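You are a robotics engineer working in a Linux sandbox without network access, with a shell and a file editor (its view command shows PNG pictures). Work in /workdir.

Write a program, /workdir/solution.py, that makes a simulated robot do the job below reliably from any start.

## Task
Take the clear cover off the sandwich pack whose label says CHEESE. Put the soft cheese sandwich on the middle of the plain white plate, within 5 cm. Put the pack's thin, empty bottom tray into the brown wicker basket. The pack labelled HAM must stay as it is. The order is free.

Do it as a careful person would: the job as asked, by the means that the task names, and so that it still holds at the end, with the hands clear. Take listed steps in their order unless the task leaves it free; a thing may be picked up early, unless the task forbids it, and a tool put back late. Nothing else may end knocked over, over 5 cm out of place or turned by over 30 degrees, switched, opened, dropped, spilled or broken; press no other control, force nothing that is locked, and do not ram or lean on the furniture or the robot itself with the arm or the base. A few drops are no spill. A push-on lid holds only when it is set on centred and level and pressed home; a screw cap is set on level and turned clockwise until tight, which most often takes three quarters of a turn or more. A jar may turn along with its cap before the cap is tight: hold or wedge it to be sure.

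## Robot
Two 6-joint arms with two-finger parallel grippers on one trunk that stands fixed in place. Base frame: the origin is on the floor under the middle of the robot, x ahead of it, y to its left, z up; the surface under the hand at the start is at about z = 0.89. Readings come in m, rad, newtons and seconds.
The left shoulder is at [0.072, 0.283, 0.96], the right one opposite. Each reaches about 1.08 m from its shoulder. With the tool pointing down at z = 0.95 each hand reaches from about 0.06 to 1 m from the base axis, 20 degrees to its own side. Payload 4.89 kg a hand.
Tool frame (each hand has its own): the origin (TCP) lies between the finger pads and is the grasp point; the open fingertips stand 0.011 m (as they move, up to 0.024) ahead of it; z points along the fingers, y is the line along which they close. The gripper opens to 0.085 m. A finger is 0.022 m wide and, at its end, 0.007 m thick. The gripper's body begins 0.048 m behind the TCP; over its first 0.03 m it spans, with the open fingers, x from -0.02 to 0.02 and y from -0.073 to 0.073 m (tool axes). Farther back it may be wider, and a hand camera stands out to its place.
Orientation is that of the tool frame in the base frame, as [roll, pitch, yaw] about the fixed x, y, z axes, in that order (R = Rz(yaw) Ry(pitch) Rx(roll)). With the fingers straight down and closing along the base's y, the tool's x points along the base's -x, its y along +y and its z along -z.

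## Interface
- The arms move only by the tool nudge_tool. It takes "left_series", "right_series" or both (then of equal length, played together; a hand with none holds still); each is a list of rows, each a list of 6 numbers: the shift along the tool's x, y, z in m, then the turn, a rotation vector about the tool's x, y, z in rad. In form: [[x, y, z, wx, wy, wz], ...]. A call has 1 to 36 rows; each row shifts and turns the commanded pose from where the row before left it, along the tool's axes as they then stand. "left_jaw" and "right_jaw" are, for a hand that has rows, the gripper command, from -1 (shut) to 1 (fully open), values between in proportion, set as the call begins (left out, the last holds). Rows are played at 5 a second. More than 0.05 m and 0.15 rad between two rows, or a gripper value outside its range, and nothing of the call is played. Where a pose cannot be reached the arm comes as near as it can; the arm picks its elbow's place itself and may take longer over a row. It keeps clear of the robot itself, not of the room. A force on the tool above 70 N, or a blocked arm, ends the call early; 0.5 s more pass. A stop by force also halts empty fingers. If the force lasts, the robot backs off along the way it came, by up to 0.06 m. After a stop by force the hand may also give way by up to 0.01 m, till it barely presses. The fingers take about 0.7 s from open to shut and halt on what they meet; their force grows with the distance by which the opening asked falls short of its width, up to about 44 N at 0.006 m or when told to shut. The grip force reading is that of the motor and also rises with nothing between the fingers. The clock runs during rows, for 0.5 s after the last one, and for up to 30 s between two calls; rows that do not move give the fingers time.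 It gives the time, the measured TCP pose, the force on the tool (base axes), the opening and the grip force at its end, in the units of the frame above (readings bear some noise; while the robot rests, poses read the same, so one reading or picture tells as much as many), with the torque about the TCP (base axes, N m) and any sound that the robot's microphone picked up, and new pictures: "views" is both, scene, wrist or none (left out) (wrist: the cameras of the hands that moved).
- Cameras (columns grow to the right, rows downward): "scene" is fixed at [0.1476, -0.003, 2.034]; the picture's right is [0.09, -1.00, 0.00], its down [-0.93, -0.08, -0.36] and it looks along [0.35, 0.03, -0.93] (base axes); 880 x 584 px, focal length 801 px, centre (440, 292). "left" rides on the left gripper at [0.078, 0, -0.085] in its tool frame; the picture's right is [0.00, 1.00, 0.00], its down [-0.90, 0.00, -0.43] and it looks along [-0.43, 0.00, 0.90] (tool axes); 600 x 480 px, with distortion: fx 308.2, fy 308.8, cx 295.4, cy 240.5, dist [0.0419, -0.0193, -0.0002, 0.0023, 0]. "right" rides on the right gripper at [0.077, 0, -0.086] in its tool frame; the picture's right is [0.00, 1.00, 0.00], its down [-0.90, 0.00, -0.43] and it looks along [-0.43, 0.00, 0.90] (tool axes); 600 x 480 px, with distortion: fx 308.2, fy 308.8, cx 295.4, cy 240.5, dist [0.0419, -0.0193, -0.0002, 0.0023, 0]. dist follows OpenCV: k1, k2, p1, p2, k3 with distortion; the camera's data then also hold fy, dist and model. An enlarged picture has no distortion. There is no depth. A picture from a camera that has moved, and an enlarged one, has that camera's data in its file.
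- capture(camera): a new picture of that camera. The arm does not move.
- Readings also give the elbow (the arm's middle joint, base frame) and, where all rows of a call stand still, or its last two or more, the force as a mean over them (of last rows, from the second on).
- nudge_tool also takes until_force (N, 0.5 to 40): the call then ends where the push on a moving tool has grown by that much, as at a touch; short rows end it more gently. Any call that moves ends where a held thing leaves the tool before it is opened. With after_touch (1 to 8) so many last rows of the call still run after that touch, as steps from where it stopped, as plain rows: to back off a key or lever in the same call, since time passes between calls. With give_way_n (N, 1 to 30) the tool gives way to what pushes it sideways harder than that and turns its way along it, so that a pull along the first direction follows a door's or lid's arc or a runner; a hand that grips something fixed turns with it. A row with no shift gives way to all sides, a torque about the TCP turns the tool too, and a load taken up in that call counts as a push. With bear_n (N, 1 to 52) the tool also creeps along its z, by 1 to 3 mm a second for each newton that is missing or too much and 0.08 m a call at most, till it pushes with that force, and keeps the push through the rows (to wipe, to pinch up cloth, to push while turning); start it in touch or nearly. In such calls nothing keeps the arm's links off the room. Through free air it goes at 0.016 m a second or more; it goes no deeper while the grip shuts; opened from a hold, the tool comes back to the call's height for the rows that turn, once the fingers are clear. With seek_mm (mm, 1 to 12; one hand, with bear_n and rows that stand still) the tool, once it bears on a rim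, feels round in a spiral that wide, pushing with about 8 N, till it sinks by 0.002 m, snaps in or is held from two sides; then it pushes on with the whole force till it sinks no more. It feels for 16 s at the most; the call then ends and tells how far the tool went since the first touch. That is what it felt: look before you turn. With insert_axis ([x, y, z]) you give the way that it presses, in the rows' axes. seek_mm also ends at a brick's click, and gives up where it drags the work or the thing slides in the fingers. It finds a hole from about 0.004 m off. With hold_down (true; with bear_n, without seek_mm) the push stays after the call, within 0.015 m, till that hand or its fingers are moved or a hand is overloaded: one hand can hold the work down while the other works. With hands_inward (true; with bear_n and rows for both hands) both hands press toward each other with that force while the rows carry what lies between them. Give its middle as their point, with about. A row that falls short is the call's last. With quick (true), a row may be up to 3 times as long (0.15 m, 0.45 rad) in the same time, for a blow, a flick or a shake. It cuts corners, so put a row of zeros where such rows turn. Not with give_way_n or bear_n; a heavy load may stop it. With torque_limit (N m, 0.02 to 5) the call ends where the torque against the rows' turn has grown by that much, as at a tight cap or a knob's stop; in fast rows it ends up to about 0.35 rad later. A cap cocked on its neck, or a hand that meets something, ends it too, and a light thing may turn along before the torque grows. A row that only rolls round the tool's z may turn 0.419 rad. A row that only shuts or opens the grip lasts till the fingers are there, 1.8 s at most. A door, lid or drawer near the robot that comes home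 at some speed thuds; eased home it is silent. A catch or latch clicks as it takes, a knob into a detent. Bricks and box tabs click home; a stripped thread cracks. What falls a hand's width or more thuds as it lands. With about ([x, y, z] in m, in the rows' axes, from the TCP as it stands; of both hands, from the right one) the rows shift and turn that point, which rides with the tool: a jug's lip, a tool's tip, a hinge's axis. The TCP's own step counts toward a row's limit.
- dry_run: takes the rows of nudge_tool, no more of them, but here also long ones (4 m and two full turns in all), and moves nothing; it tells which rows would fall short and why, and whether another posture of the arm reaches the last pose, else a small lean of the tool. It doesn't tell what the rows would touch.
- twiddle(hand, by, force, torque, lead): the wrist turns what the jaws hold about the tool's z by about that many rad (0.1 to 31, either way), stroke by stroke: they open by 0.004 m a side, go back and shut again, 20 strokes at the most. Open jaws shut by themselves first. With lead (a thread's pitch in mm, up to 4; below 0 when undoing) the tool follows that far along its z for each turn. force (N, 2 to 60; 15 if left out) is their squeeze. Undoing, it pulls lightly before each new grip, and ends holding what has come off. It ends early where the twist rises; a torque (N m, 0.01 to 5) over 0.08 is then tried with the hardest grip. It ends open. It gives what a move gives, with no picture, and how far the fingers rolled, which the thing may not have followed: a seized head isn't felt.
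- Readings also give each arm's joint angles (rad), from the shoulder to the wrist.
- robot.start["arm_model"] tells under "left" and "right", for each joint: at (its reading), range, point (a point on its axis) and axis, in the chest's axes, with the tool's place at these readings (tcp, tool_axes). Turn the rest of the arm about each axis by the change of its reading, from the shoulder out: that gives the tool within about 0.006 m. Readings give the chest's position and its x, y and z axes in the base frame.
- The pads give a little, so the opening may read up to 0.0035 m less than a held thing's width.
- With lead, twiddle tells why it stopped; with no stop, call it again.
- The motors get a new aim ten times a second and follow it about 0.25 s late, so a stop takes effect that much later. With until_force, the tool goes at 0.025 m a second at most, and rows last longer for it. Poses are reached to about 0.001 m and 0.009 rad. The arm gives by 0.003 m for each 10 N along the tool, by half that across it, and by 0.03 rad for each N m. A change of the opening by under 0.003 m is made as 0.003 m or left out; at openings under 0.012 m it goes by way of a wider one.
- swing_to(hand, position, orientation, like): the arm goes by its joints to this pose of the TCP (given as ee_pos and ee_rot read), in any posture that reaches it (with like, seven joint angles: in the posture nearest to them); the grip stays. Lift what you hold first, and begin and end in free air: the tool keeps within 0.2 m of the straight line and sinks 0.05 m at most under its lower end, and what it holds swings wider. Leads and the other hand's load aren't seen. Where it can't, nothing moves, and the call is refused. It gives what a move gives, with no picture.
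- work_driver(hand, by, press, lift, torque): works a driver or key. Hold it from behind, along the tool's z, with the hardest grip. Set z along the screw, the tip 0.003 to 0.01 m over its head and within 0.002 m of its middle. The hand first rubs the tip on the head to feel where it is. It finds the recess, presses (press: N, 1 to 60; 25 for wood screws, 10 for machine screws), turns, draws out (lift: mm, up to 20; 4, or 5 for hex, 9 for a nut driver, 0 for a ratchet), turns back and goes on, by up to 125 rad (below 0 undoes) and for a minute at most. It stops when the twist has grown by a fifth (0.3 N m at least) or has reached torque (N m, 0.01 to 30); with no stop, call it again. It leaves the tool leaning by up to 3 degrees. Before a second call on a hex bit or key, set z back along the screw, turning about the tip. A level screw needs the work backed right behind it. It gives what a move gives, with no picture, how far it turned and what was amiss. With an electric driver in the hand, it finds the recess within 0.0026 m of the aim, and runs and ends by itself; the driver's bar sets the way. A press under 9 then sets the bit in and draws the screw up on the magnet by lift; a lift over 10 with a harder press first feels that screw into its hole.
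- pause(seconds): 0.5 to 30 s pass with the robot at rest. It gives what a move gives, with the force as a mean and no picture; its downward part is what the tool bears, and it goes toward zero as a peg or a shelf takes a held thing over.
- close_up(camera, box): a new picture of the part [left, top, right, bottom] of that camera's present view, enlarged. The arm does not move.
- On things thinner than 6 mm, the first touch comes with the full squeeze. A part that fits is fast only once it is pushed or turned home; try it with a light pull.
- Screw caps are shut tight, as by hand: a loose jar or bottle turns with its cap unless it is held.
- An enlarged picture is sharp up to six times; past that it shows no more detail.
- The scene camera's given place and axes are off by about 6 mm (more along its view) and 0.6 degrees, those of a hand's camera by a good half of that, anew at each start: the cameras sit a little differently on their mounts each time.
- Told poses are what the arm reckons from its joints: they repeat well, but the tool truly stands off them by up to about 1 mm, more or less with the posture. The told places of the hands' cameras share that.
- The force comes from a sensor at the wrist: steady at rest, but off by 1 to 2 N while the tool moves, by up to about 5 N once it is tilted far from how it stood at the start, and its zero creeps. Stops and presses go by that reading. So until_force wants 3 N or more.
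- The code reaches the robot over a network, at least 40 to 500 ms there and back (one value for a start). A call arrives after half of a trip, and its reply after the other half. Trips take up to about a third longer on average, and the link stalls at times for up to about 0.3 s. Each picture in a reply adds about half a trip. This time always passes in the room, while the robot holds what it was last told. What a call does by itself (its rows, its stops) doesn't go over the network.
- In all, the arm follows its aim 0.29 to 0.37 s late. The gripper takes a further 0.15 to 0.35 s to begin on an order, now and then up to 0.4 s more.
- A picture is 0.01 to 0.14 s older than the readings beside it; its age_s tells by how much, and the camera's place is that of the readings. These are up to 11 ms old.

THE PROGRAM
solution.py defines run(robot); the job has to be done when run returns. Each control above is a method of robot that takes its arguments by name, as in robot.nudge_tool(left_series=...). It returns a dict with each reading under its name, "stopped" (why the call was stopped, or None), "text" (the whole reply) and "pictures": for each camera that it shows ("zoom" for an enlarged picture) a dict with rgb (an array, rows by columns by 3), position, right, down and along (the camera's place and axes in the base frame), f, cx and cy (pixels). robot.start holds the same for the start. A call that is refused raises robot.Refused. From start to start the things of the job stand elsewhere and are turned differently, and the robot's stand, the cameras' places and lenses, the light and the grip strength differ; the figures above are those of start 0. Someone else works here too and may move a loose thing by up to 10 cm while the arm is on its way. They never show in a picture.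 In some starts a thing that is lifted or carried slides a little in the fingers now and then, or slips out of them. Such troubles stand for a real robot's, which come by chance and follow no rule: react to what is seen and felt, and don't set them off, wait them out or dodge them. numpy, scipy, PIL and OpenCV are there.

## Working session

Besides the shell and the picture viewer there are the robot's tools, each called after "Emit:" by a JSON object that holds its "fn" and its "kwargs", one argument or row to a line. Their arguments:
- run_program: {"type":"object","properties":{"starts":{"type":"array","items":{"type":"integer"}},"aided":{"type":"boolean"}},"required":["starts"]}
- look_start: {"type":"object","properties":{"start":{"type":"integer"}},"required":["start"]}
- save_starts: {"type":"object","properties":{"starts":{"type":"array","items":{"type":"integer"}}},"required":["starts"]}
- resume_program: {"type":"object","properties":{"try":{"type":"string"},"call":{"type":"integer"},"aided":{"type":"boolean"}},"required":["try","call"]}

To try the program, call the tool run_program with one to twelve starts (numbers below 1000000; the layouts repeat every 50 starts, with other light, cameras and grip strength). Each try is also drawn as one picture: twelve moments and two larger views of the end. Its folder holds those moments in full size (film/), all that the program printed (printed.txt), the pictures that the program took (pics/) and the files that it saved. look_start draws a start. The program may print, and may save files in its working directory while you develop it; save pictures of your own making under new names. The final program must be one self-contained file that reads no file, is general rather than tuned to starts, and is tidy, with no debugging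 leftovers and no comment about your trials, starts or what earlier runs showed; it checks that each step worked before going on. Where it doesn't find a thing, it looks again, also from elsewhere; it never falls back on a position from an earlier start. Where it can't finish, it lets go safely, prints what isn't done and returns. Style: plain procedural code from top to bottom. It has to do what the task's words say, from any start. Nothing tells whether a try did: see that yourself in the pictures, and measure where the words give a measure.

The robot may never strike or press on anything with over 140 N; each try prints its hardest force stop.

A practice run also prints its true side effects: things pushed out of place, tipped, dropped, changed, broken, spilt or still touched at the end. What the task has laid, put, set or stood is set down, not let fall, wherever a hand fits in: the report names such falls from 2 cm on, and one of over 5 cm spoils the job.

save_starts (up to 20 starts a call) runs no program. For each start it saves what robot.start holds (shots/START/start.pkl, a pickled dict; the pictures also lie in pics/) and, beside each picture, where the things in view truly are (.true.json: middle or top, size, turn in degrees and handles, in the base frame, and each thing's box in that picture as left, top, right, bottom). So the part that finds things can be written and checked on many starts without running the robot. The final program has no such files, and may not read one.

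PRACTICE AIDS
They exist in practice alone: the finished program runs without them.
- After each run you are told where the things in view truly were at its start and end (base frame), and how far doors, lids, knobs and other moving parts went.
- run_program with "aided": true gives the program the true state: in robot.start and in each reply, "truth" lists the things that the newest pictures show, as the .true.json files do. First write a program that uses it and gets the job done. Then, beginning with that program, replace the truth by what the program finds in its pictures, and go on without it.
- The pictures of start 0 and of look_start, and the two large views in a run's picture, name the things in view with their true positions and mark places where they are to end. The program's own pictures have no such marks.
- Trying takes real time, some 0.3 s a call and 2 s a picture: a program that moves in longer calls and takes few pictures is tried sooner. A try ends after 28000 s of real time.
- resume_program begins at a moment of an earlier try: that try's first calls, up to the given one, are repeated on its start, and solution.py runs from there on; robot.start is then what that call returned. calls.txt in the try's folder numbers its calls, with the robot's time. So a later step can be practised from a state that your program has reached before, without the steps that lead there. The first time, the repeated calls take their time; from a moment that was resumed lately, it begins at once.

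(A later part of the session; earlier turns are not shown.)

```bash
def note_moved(job, pic):
    """Updates the plate's and the basket's poses where a picture shows that they have been moved."""
    for kind in (PLATE, BASKET):
        _, fit, seen = fit_outline(pic, kind, job.at[kind.name])
        at = spot(job, pic, kind, job.at[kind.name], 0.11) if fit < 0.6 or seen < 0.2 else None
        if at is not None:
            job.at[kind.name] = at


def calibrate(job, hand, kind, at, lift):
    """Finds how the hand's camera sits on its mount, from two turned views of a thing of known height."""
    rows, seen_at = [], []
    for turn in (-50, 50):
        pic = view_from(job, hand, (at[0], at[1], at[2] + turn), kind.view)
        found = spot(job, pic, kind, at, 0.03)
        if found is None:
            return False
        rows.append(np.c_[np.eye(3)[:, :2], -camera_axes(pic)])
        seen_at += [found[0], found[1], found[3] - lift]
    solved, misfit = np.linalg.lstsq(np.vstack(rows), seen_at, rcond=None)[:2]
    still = spot(job, view_from(job, hand, at, kind.view), kind, at, 0.03)
    if still is None or apart(still, at) > 0.003 or misfit[0] > 0.004 ** 2:
        return False
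    job.mount[hand] += solved[2:]
    return True


def find_cheese_pack(job):
    """Reads the labels of the packs, the nearest first. Returns the hand that is over the CHEESE pack, or None."""
    others = []
    for hand in ('right', 'left'):
        for guess in guesses(job, hand, COVER):
            if all(apart(guess, other) > 0.07 for other in others):
                at = close_in(job, hand, COVER, guess)
                word = None if at is None else read_label(job.view, at)
                if word == 'CHEESE':
                    job.at['cover'] = at
                    return hand
                if word is not None:
                    others.append(at)
        rest(job, hand)
    print('No pack labelled CHEESE is to be seen.')
    return None


def find_edge(job):
    """The x of the counter's front edge, measured with the camera right over it, or None."""
    for x, y in ((0.45, -0.14), (0.38, -0.20), (0.52, -0.08), (0.32, -0.14)):
        rough = spot_edge(view_from(job, 'right', (x, y, 0), TOP + 0.26))
        if rough is not None:
            edge = spot_edge(view_from(job, 'right', (rough + 0.088, y, 0), CLEAR))
            if edge is not None and abs(edge - rough) < 0.03:
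                return edge
    print("The counter's edge is not to be seen.")
    return None


def survey(job):
    """Finds the things of the job and the counter's edge, and calibrates both hand cameras on the way."""
    job.first_views = [picture(job, camera, job.now) for camera in ('scene', 'right', 'left')]
    rest(job, 'left')
    hand = find_cheese_pack(job)
    if hand is None:
        return False
    if hand == 'left':
        rest(job, 'left')
    for _ in range(3):
        at = locate(job, 'right', COVER)
        if at is None or calibrate(job, 'right', COVER, at, TRAY_HEIGHT):
            break
    job.edge = find_edge(job)
    if job.edge is None or locate(job, 'right', BASKET) is None:
        return False
    rest(job, 'right')
    for _ in range(3):
        at = locate(job, 'left', PLATE)
        if at is None or calibrate(job, 'left', PLATE, at, 0.0):
            break
    rest(job, 'left')
    job.first_views = []
    job.home = job.at['cover']
    return 'plate' in job.at


# ------------------------------------------------------------------ picking up and setting down

def still_there(job, hand, kind, at):
    """Whether the hand's newest picture shows the thing at this pose."""
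    pic = picture(job, hand, job.now)
    found, fit = (fit_sandwich(job, pic, at, 0.03) if kind is SANDWICH else fit_outline(pic, kind, at))[:2]
    return fit > kind.good - 0.1 and same_pose(found, at, 0.008, 6)


def squeeze_gently(job, hand):
    """Closes the fingers in small steps till they hold a soft thing, well short of denting it."""
    for opening in np.arange(0.056, 0.03, -0.0032):
        set_jaws(job, hand, opening, wait=2)
        if job.now[hand + '_grasp_force'] > 2.8:
            return True
    return False


def grasp(job, hand, kind, at):
    """Grips a thing that lies under the hand; tells whether the hand holds it."""
    z = kind.grip + at[3]
    near = z + (0.048 if kind is COVER else 0.04)
    ready = move(job, hand, [above(hand, at, near)], 0.03, views='wrist') and still_there(job, hand, kind, at)
    if ready and kind is COVER:
        ready = lower(job, hand, at, z, 0.004)
    elif ready:
        ready = lower(job, hand, at, z, 0.003, views='wrist') and still_there(job, hand, kind, at)
    if not ready:
        return False
    if kind is SANDWICH:
        gripped = squeeze_gently(job, hand)
    else:
        set_jaws(job, hand, kind.width - 0.006)
        gripped = abs(job.now[hand + '_finger_gap'] - kind.width) < 0.003 and holds(job, hand)
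    if not gripped:
        set_jaws(job, hand, OPEN)
    return gripped


def carry(job, hand, stops, **options):
    """Carries the held thing through (pose, height) stops; tells whether the hand still holds it."""
    move(job, hand, [above(hand, at, z) for at, z in stops], 0.035, **options)
    return holds(job, hand)


def release(job, hand, kind, lift=0.0, opening=OPEN):
    """Opens the hand, notes where the thing should now be, and rises clear of it."""
    job.at[kind.name] = under_hand(job, hand, lift)
    set_jaws(job, hand, opening)
    move(job, hand, [above(hand, job.at[kind.name], max(CLEAR, tool_pose(job, hand)[0][2]))], 0.025)
    if opening < OPEN:
        set_jaws(job, hand, OPEN)


# ------------------------------------------------------------------ the cover

def edge_pose(job):
    """Where the pack is to stand for opening: one end over the edge, clear of plate and basket."""
    poses = np.array([ahead(np.array([job.edge - OVERHANG, y, EDGE_YAW, TRAY_HEIGHT]), TRAY.size[0])
                      for y in np.arange(-0.22, -0.075, 0.01)])
    return poses[np.argmin(20 * crowding(job, COVER, poses, (PLATE, BASKET)) + np.abs(poses[:, 1] + 0.12))]


def bring_pack_to_edge(job):
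    """Sets the shut pack at the edge with the right hand. Returns its pose there, or None."""
    for _ in range(7):
        pack = locate(job, 'right', COVER)
        if pack is None:
            break
        pack[3] = TRAY_HEIGHT
        note_moved(job, job.view)
        goal = edge_pose(job)
        overhang = job.edge - ahead(pack, -TRAY.size[0])[0]
        if abs(overhang - OVERHANG - 0.002) < 0.008 and same_pose(pack, goal, 0.025, 6):
            return pack
        goal[2] = nearest_yaw(goal[2], pack[2])
        via = via_point(job, 'right', COVER, pack, goal, (PLATE, BASKET))
        if grasp(job, 'right', COVER, pack):
            z = COVER.grip + TRAY_HEIGHT
            if carry(job, 'right', [(pack, z + 0.008), (via, z + 0.008), (goal, z + 0.008)]):
                lower(job, 'right', goal, z, 0.01, 0.003)
            release(job, 'right', COVER, TRAY_HEIGHT)
    return None


def swing(job, rotation, posture):
    job.now = job.robot.swing_to(hand='right', position=SWING_POINT.tolist(), like=posture,
                                 orientation=rotation.as_euler('xyz').tolist())


def at_tray_end(pack, depth, z=TOP - 0.004):
    """The level right hand's pose with its grasp point this deep past the tray's free end."""
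    return np.r_[ahead(pack, depth - TRAY.size[0])[:2], z], level(pack[2])


def reach_for_tray_end(job, pack):
    """Turns the right hand level and puts its open fingers round the tray's end, below the cover's flange."""
    move(job, 'right', [(SWING_POINT, upright(0))])
    swing(job, level(pack[2]), LEVEL_POSTURE)
    job.level_at = pack
    if not move(job, 'right', [at_tray_end(pack, -0.035, CLEAR), at_tray_end(pack, -0.035)], 0.03):
        return False
    if move(job, 'right', [at_tray_end(pack, 0.008)], 0.005, until_force=4):
        return True
    return apart(tool_pose(job, 'right')[0], at_tray_end(pack, 0.008)[0]) < 0.008


def withdraw_from_tray_end(job):
    """Backs the level right hand off the tray and turns it down again."""
    if job.level_at is not None:
        pack, job.level_at = job.level_at, None
        if job.now['right_finger_gap'] < OPEN - 0.004:
            set_jaws(job, 'right', OPEN)
        move(job, 'right', [at_tray_end(pack, -0.035), at_tray_end(pack, -0.035, CLEAR),
                            (SWING_POINT, level(pack[2]))], 0.03)
        swing(job, upright(0), DOWN_POSTURE)
        rest(job, 'right')


def unsnap(job, pack):
    """With the cover in the left hand, grips the tray's end and parts the two; tells whether they came apart."""
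    def on_tray():
        return abs(job.now['right_finger_gap'] - TRAY.width) < 0.003 and job.now['right_grasp_force'] > 5

    set_jaws(job, 'right', TRAY.width - 0.004)
    parted = on_tray()
    if parted:
        parted = move(job, 'left', [above('left', pack, COVER.grip + TRAY_HEIGHT + 0.012)], 0.005, until_force=35)
        parted = 'pop' in job.now['text'] or (parted and on_tray() and holds(job, 'left'))
    set_jaws(job, 'right', OPEN)
    return parted


def cover_spot(job):
    """A free place for the cover, as near as can be to where the pack stood."""
    poses = poses_around(job.home, 0.2, 0.01)
    cost = 30 * (crowding(job, COVER, poses, (PLATE, BASKET, TRAY)) + out_of_reach('left', poses))
    return poses[np.argmin(cost + np.hypot(*(poses - job.home)[:, :2].T))]


def take_cover_off(job):
    for _ in range(5):
        pack = bring_pack_to_edge(job)
        if pack is None:
            return False
        job.at['tray'], job.at['sandwich'] = pack * (1, 1, 1, 0), pack
        done = False
        if reach_for_tray_end(job, pack):
            seen = close_in(job, 'left', COVER, pack)
            note_moved(job, job.view)
            goal, high = cover_spot(job), COVER.grip + TRAY_HEIGHT + 0.072
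            if seen is not None and same_pose(seen, pack, 0.007) and grasp(job, 'left', COVER, pack):
                if unsnap(job, pack):
                    done = carry(job, 'left', [(pack, high), (goal, high), (goal, COVER.grip + 0.02)])
                    if done:
                        lower(job, 'left', goal, COVER.grip - 0.001, 0.015, 0.004)
                else:
                    lower(job, 'left', pack, COVER.grip + TRAY_HEIGHT, 0.01, 0.004)
                release(job, 'left', COVER)
                cover = locate(job, 'left', COVER)
                done = cover is not None and apart(cover, pack) > 0.13
        rest(job, 'left')
        withdraw_from_tray_end(job)
        if done:
            return True
    return False


# ------------------------------------------------------------------ the sandwich

def support_height(job, at):
    """How high above the counter the sandwich stands at this place."""
    if distance_to(PLATE, job.at['plate'], at) < 0:
        return PLATE_FLOOR
    return TRAY_HEIGHT if distance_to(TRAY, job.at['tray'], at) < 0 else 0.0


def put_sandwich_on_plate(job):
    for attempt in range(7):
        plate = locate(job, 'left', PLATE)
        sandwich = None if plate is None else locate(job, 'left', SANDWICH)
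        if sandwich is None:
            return False
        if apart(sandwich, plate) < 0.03:
            return True
        sandwich[3] = support_height(job, sandwich)
        goal, high = np.r_[plate[:2], sandwich[2], 0], SANDWICH.grip + 0.036
        via = via_point(job, 'left', SANDWICH, sandwich, goal, (COVER, BASKET))
        if grasp(job, 'left', SANDWICH, sandwich):
            stops = [(sandwich, high), (via, high), (goal, high)]
            for _ in range(3):
                if not carry(job, 'left', stops, views='wrist'):
                    break
                plate = spot(job, picture(job, 'left', job.now), PLATE, goal, 0.12)
                if plate is None or apart(plate, goal) < 0.012:
                    break
                goal = np.r_[plate[:2], goal[2:]]
                stops = [(goal, high)]
            if holds(job, 'left'):
                lower(job, 'left', goal, SANDWICH.grip + PLATE_FLOOR - 0.002, 0.015, 0.003)
            release(job, 'left', SANDWICH, PLATE_FLOOR, opening=0.075)
    return False


# ------------------------------------------------------------------ the tray

def rising_spot(job, tray, basket):
    """Where the tray is raised on its way to the basket: well back from the edge and with room round it."""
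    poses = poses_around(tray, 0.2, 0.01)
    shares = np.linspace(0.2, 1, 5)[:, None, None]
    lack = crowding(job, TRAY, tray + shares * (poses - tray), (COVER, BASKET, PLATE)).mean(0)
    way = np.hypot(*(poses - tray)[:, :2].T) * 1.2 + np.hypot(*(poses - basket)[:, :2].T)
    return poses[np.argmin(way + 30 * lack + 5 * np.maximum(job.edge + 0.09 - poses[:, 0], 0))]


def lower_tray_into_basket(job, basket):
    """With the tray over the basket, follows the basket if it has been moved and sets the tray on its floor."""
    for _ in range(5):
        pic = picture(job, 'right', job.now)
        seen = spot(job, pic, BASKET, basket, 0.12)
        if seen is not None and same_pose(seen, basket, 0.008, 3):
            if (carry(job, 'right', [(basket, TRAY.grip + 0.112)]) and
                    lower(job, 'right', basket, TRAY.grip + BASKET_FLOOR - 0.003, 0.018)):
                return
            stops = [(under_hand(job, 'right'), TOP + 0.18), (basket, TOP + 0.18)]
        elif seen is not None:
            basket = np.r_[seen[:2], nearest_yaw(seen[2], basket[2]), 0]
            stops = [(basket, TOP + 0.18)]
        else:
            stops = [(ahead(basket, -0.035), BASKET.view)]
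        job.at['basket'] = basket
        if not holds(job, 'right') or not carry(job, 'right', stops, views='wrist'):
            return
    lower(job, 'right', basket, TRAY.grip, 0.02)


def put_tray_in_basket(job):
    for _ in range(8):
        basket = locate(job, 'right', BASKET)
        if basket is None:
            return False
        if shows_tray_inside(job.view, basket):
            return True
        tray = locate(job, 'right', TRAY)
        if tray is None:
            return False
        tray[3] = basket[3] = 0.0
        basket[2] = nearest_yaw(basket[2], 0.2 * tray[2])
        note_moved(job, job.view)
        rise = rising_spot(job, tray, basket)
        if grasp(job, 'right', TRAY, tray):
            low, high = TRAY.grip + 0.012, TOP + 0.18
            if carry(job, 'right', [(tray, low), (rise, low), (rise, CLEAR), (basket, high)], views='wrist'):
                lower_tray_into_basket(job, basket)
            release(job, 'right', TRAY, opening=0.080)
    return False


# ------------------------------------------------------------------ the job

def clear_hands(job):
    """Sets down whatever is still held and takes both hands away from the things."""
    if job.level_at is not None:
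        set_jaws(job, 'right', OPEN)
    for hand in ('left', 'right'):
        if hand == 'right':
            withdraw_from_tray_end(job)
        if job.now[hand + '_finger_gap'] < OPEN - 0.004:
            if holds(job, hand):
                lower(job, hand, under_hand(job, hand), TRAY.grip, 1.0)
            set_jaws(job, hand, OPEN)
        rest(job, hand)


def run(robot):
    job = SimpleNamespace(robot=robot, now=robot.start, at={}, cast={}, level_at=None,
                          mount={camera: np.zeros(3) for camera in ('scene', 'left', 'right')})
    to_do = ['take the cover off the CHEESE pack', 'put the sandwich on the plate', 'put the tray into the basket']
    try:
        if survey(job) and take_cover_off(job):
            to_do.pop(0)
            if put_sandwich_on_plate(job):
                to_do.pop(0)
                rest(job, 'left')
                if put_tray_in_basket(job):
                    to_do.pop(0)
    except robot.Refused as refusal:
        print('The robot refused a call:', refusal)
    clear_hands(job)
    print('Not done: ' + '; '.join(to_do) + '.' if to_do else 'The job is done.')
E
cat > dev.py <<'E'


# ======== development wrapper ========
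import pickle, sys, warnings
warnings.simplefilter('ignore')
np.set_printoptions(precision=4, suppress=True, linewidth=200)
_D = dict(log=[], pics=[], K={}, n=0, job=None)
_run = run
def _say(*a): _D['log'].append('%3d %6.1f ' % (_D['n'], _D.get('clock', 0)) + ' '.join(str(x) for x in a))
def _note(r, name):
    K = _D['K']
    st = [f.f_code.co_name for f in _frames()]
    if 'clock' in r: _D['clock'] = r['clock']; _D['r'] = r
    for t in r.get('truth', []):
        n = t['name']
        if n in ('sandwich pack', 'sandwich pack cover') and t['centre'][1] > 0.4 and t['centre'][0] > 0.69 and t.get('yaw') == -96: continue
        if n in ('side plate', 'wicker basket', 'ham sandwich') and n in K and np.linalg.norm(np.subtract(t['centre'], K[n]['centre'])) > 0.003:
            _say('! MOVED', n, K[n]['centre'], K[n].get('yaw'), t['centre'], t.get('yaw'))
        K[n] = t
    for c, p in r.get('pictures', {}).items():
        _D['pics'].append(dict(p, cam=c, K=dict(K), tag='/'.join(st[::-1]), n=_D['n'], gap=_D['r'].get(c + '_finger_gap'), rgb=cv2.imencode('.jpg', p['rgb'], [1, 97])[1],
                               mount=None if _D['job'] is None else _D['job'].mount[c].copy()))
    if 'clock' in r:
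        heard = [l for l in r['text'].split('\n') if l.startswith('heard')]
        _say('!' if heard or (r['stopped'] and 'as was asked' not in r['stopped']) else '.', '<'.join(st[:4]), 'L', r['left_ee_pos'], r['left_finger_gap'], r['left_grasp_force'], 'R', r['right_ee_pos'], r['right_finger_gap'], r['right_grasp_force'], (r['stopped'] or '')[:90], *heard)
    return r
def _frames():
    f = sys._getframe(2)
    while f is not None and f.f_code.co_name != 'run':
        if not f.f_code.co_name.startswith(('_', '<')): yield f
        f = f.f_back
class _Robot:
    def __init__(s, r): s.r = r; s.Refused = r.Refused; s.start = _note(r.start, 'start')
    def __getattr__(s, n):
        def _call(**k):
            _D['n'] += 1
            return _note(getattr(s.r, n)(**k), n)
        return _call
_NAMES = dict(cover='sandwich pack cover', tray='sandwich pack', basket='wicker basket', plate='side plate', sandwich='cheese sandwich')
def _true(kind):
    t = _D['K'].get(_NAMES[kind.name])
    if t is None: return None
    yaw = t.get('yaw', 0) + (90 if kind.name in ('cover', 'tray') else 0); c = np.array(t['centre'][:2])
    if 'corners' in t:
        q = np.array(t['corners']); d = max(q[0] - q[1], q[1] - q[2], key=np.linalg.norm); yaw = np.degrees(np.arctan2(d[1], d[0])); c = q.mean(0)[:2]
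    if kind.name == 'cover': c = c + 0.004 * heading(yaw)
    return np.r_[c, yaw, 0]
def _wrap(name):
    f = globals()[name]
    def _w(*a, **k):
        if a and isinstance(a[0], SimpleNamespace) and hasattr(a[0], 'robot'): _D['job'] = a[0]
        out = f(*a, **k)
        kind = next((x for x in a if isinstance(x, SimpleNamespace) and hasattr(x, 'name')), SANDWICH if name == 'fit_sandwich' else None)
        at = out[0] if isinstance(out, tuple) else out; e = ''
        if kind is not None and isinstance(at, np.ndarray) and _true(kind) is not None and name != 'via_point':
            T = _true(kind); e = 'err %.1f %.1f %.1f' % (*(1000 * (at - T)[:2]), 0 if kind is PLATE else nearest_yaw(at[2] - T[2]))
        shown = out if not isinstance(out, tuple) else ' '.join(str(np.round(x, 4 if isinstance(x, np.ndarray) else 2)) for x in out)
        if name == 'calibrate': e = str(a[0].mount[a[1]] * 1000)
        _say('!' if name in _LOUD and (out is None or out is False) else '-', name, kind.name if kind else '', shown, e)
        return out
    globals()[name] = _w
_LOUD = ('close_in', 'grasp', 'carry', 'calibrate', 'unsnap', 'reach_for_tray_end', 'still_there', 'lower', 'bring_pack_to_edge', 'read_label', 'find_edge')
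for _n in _LOUD + ('fit_outline', 'fit_sandwich', 'spot_edge', 'shows_tray_inside', 'has_flange', 'via_point', 'cover_spot', 'rising_spot', 'survey'):
    if _n in globals(): _wrap(_n)
def run(robot):
    try: _run(_Robot(robot))
    finally:
        pickle.dump((_D['log'], _D['pics'], 0), open('data.pkl', 'wb'))
        open('log.txt', 'w').write('\n'.join(_D['log']) + '\n')
E
cat > mk2.sh <<'E'
#!/bin/bash
cat prog.py dev.py $1 > solution.py; python -m py_compile solution.py
E
chmod +x mk2.sh; ./mk2.sh; python - <<'E'
import sys; sys.path.insert(0,'/workdir')
import prog, lib, numpy as np
for y in (0,15,-70):
    print(np.abs(prog.upright(y).as_matrix()-lib.down(y)).max(), np.abs(prog.level(y).as_matrix()-lib.level(y)).max())
p,R=prog.above('right',(0.943,-0.362,20),1.15); print(R.as_matrix().round(2))
E
```

```text
1.2246467991473532e-16 2.5407181807812022e-33
1.2246467991473532e-16 1.1102230246251565e-16
1.2246467991473532e-16 1.1102230246251565e-16
[[-0.88 -0.33  0.34]
 [-0.34  0.94  0.02]
 [-0.33 -0.1  -0.94]]
```

Emit:
{"fn": "run_program", "kwargs": {
  "starts": [2,0,1,6],
  "aided": true
}}

```text
start 2: the program ran to its end; ended at 176 s after 80 calls; force stops 0; side effects: none; picture: runs/029_start2/film.png
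truly, at the start (base frame, m): sandwich pack middle [0.62, -0.1, 0.894], turned -90.0 degrees; cheese sandwich middle [0.619, -0.1, 0.915]; side plate middle [0.604, 0.155, 0.9], turned 3.0 degrees; wicker basket middle [0.765, -0.407, 0.939], turned 22.0 degrees; sandwich pack cover middle [0.616, -0.1, 0.939], turned -90.0 degrees
truly, at the end (base frame, m): sandwich pack middle [0.763, -0.405, 0.9], turned -66.0 degrees; cheese sandwich middle [0.608, 0.155, 0.918]; side plate middle [0.604, 0.155, 0.9], turned 3.0 degrees; wicker basket middle [0.765, -0.407, 0.939], turned 22.0 degrees; sandwich pack cover middle [0.633, -0.099, 0.93], turned -90.0 degrees; sandwich pack cover middle [0.756, 0.485, 0.939], turned -96.0 degrees; ham sandwich middle [0.76, 0.485, 0.916]; sandwich pack middle [0.76, 0.485, 0.894], turned -96.0 degrees
truly, parts that move: microwave door turns from 0 (shut) to 98 (open) degrees: 0 at the start, 0 to 0 on the way, 0 at the end
The job is done.

start 0: the program ran to its end; ended at 174 s after 79 calls; force stops 0; side effects: none; picture: runs/029_start0/film.png
truly, at the start (base frame, m): sandwich pack middle [0.57, -0.05, 0.894], turned -90.0 degrees; cheese sandwich middle [0.569, -0.051, 0.915]; side plate middle [0.449, 0.275, 0.9], turned 121.0 degrees; wicker basket middle [0.713, -0.303, 0.939], turned -23.0 degrees; sandwich pack cover middle [0.566, -0.05, 0.939], turned -90.0 degrees; sandwich pack cover middle [0.706, 0.535, 0.939], turned -96.0 degrees; ham sandwich middle [0.71, 0.535, 0.916]
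truly, at the end (base frame, m): sandwich pack middle [0.713, -0.302, 0.9], turned -112.0 degrees; cheese sandwich middle [0.452, 0.275, 0.918]; side plate middle [0.449, 0.275, 0.9], turned 121.0 degrees; wicker basket middle [0.713, -0.303, 0.939], turned -23.0 degrees; sandwich pack cover middle [0.706, 0.535, 0.939], turned -96.0 degrees; sandwich pack cover middle [0.573, -0.049, 0.93], turned -90.0 degrees; ham sandwich middle [0.71, 0.535, 0.916]; sandwich pack middle [0.71, 0.535, 0.894], turned -96.0 degrees; fork middle [0.527, -0.691, 0.907], turned -37.0 degrees; fork middle [0.508, -0.715, 0.903], turned -34.0 degrees
truly, parts that move: microwave door turns from 0 (shut) to 98 (open) degrees: 0 at the start, 0 to 0 on the way, 0 at the end; top drawer slides from 0 (shut) to 380 (open) mm: 0 at the start, 0 to 0 on the way, 0 at the end
The job is done.

start 1: the program ran to its end; ended at 229 s after 101 calls; force stops 0; side effects: none; picture: runs/029_start1/film.png
truly, at the start (base frame, m): sandwich pack middle [0.57, -0.05, 0.894], turned -90.0 degrees; cheese sandwich middle [0.569, -0.051, 0.915]; side plate middle [0.633, 0.18, 0.9], turned 81.0 degrees; wicker basket middle [0.763, -0.301, 0.939], turned -117.0 degrees; sandwich pack cover middle [0.566, -0.05, 0.939], turned -90.0 degrees
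truly, at the end (base frame, m): sandwich pack middle [0.764, -0.3, 0.9], turned 153.0 degrees; cheese sandwich middle [0.637, 0.179, 0.918]; side plate middle [0.633, 0.18, 0.9], turned 81.0 degrees; wicker basket middle [0.763, -0.301, 0.939], turned -117.0 degrees; sandwich pack cover middle [0.569, -0.053, 0.93], turned -90.0 degrees; sandwich pack cover middle [0.706, 0.535, 0.939], turned -96.0 degrees; ham sandwich middle [0.71, 0.535, 0.916]; sandwich pack middle [0.71, 0.535, 0.894], turned -96.0 degrees; fork middle [0.527, -0.691, 0.907], turned -37.0 degrees
truly, parts that move: microwave door turns from 0 (shut) to 98 (open) degrees: 0 at the start, 0 to 0 on the way, 0 at the end
The job is done.

start 6: the program ran to its end; ended at 200 s after 88 calls; force stops 0; side effects: none; picture: runs/029_start6/film.png
truly, at the start (base frame, m): sandwich pack middle [0.67, -0.15, 0.894], turned -90.0 degrees; cheese sandwich middle [0.669, -0.15, 0.915]; side plate middle [0.836, 0.131, 0.9], turned 93.0 degrees; wicker basket middle [0.743, -0.501, 0.939], turned -92.0 degrees
truly, at the end (base frame, m): sandwich pack middle [0.743, -0.502, 0.9], turned -2.0 degrees; cheese sandwich middle [0.839, 0.131, 0.918]; side plate middle [0.836, 0.131, 0.9], turned 93.0 degrees; wicker basket middle [0.743, -0.501, 0.939], turned -92.0 degrees; sandwich pack cover middle [0.675, -0.15, 0.93], turned -90.0 degrees
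truly, parts that move: microwave door turns from 0 (shut) to 98 (open) degrees: 0 at the start, 0 to 0 on the way, 0 at the end
The job is done.
```

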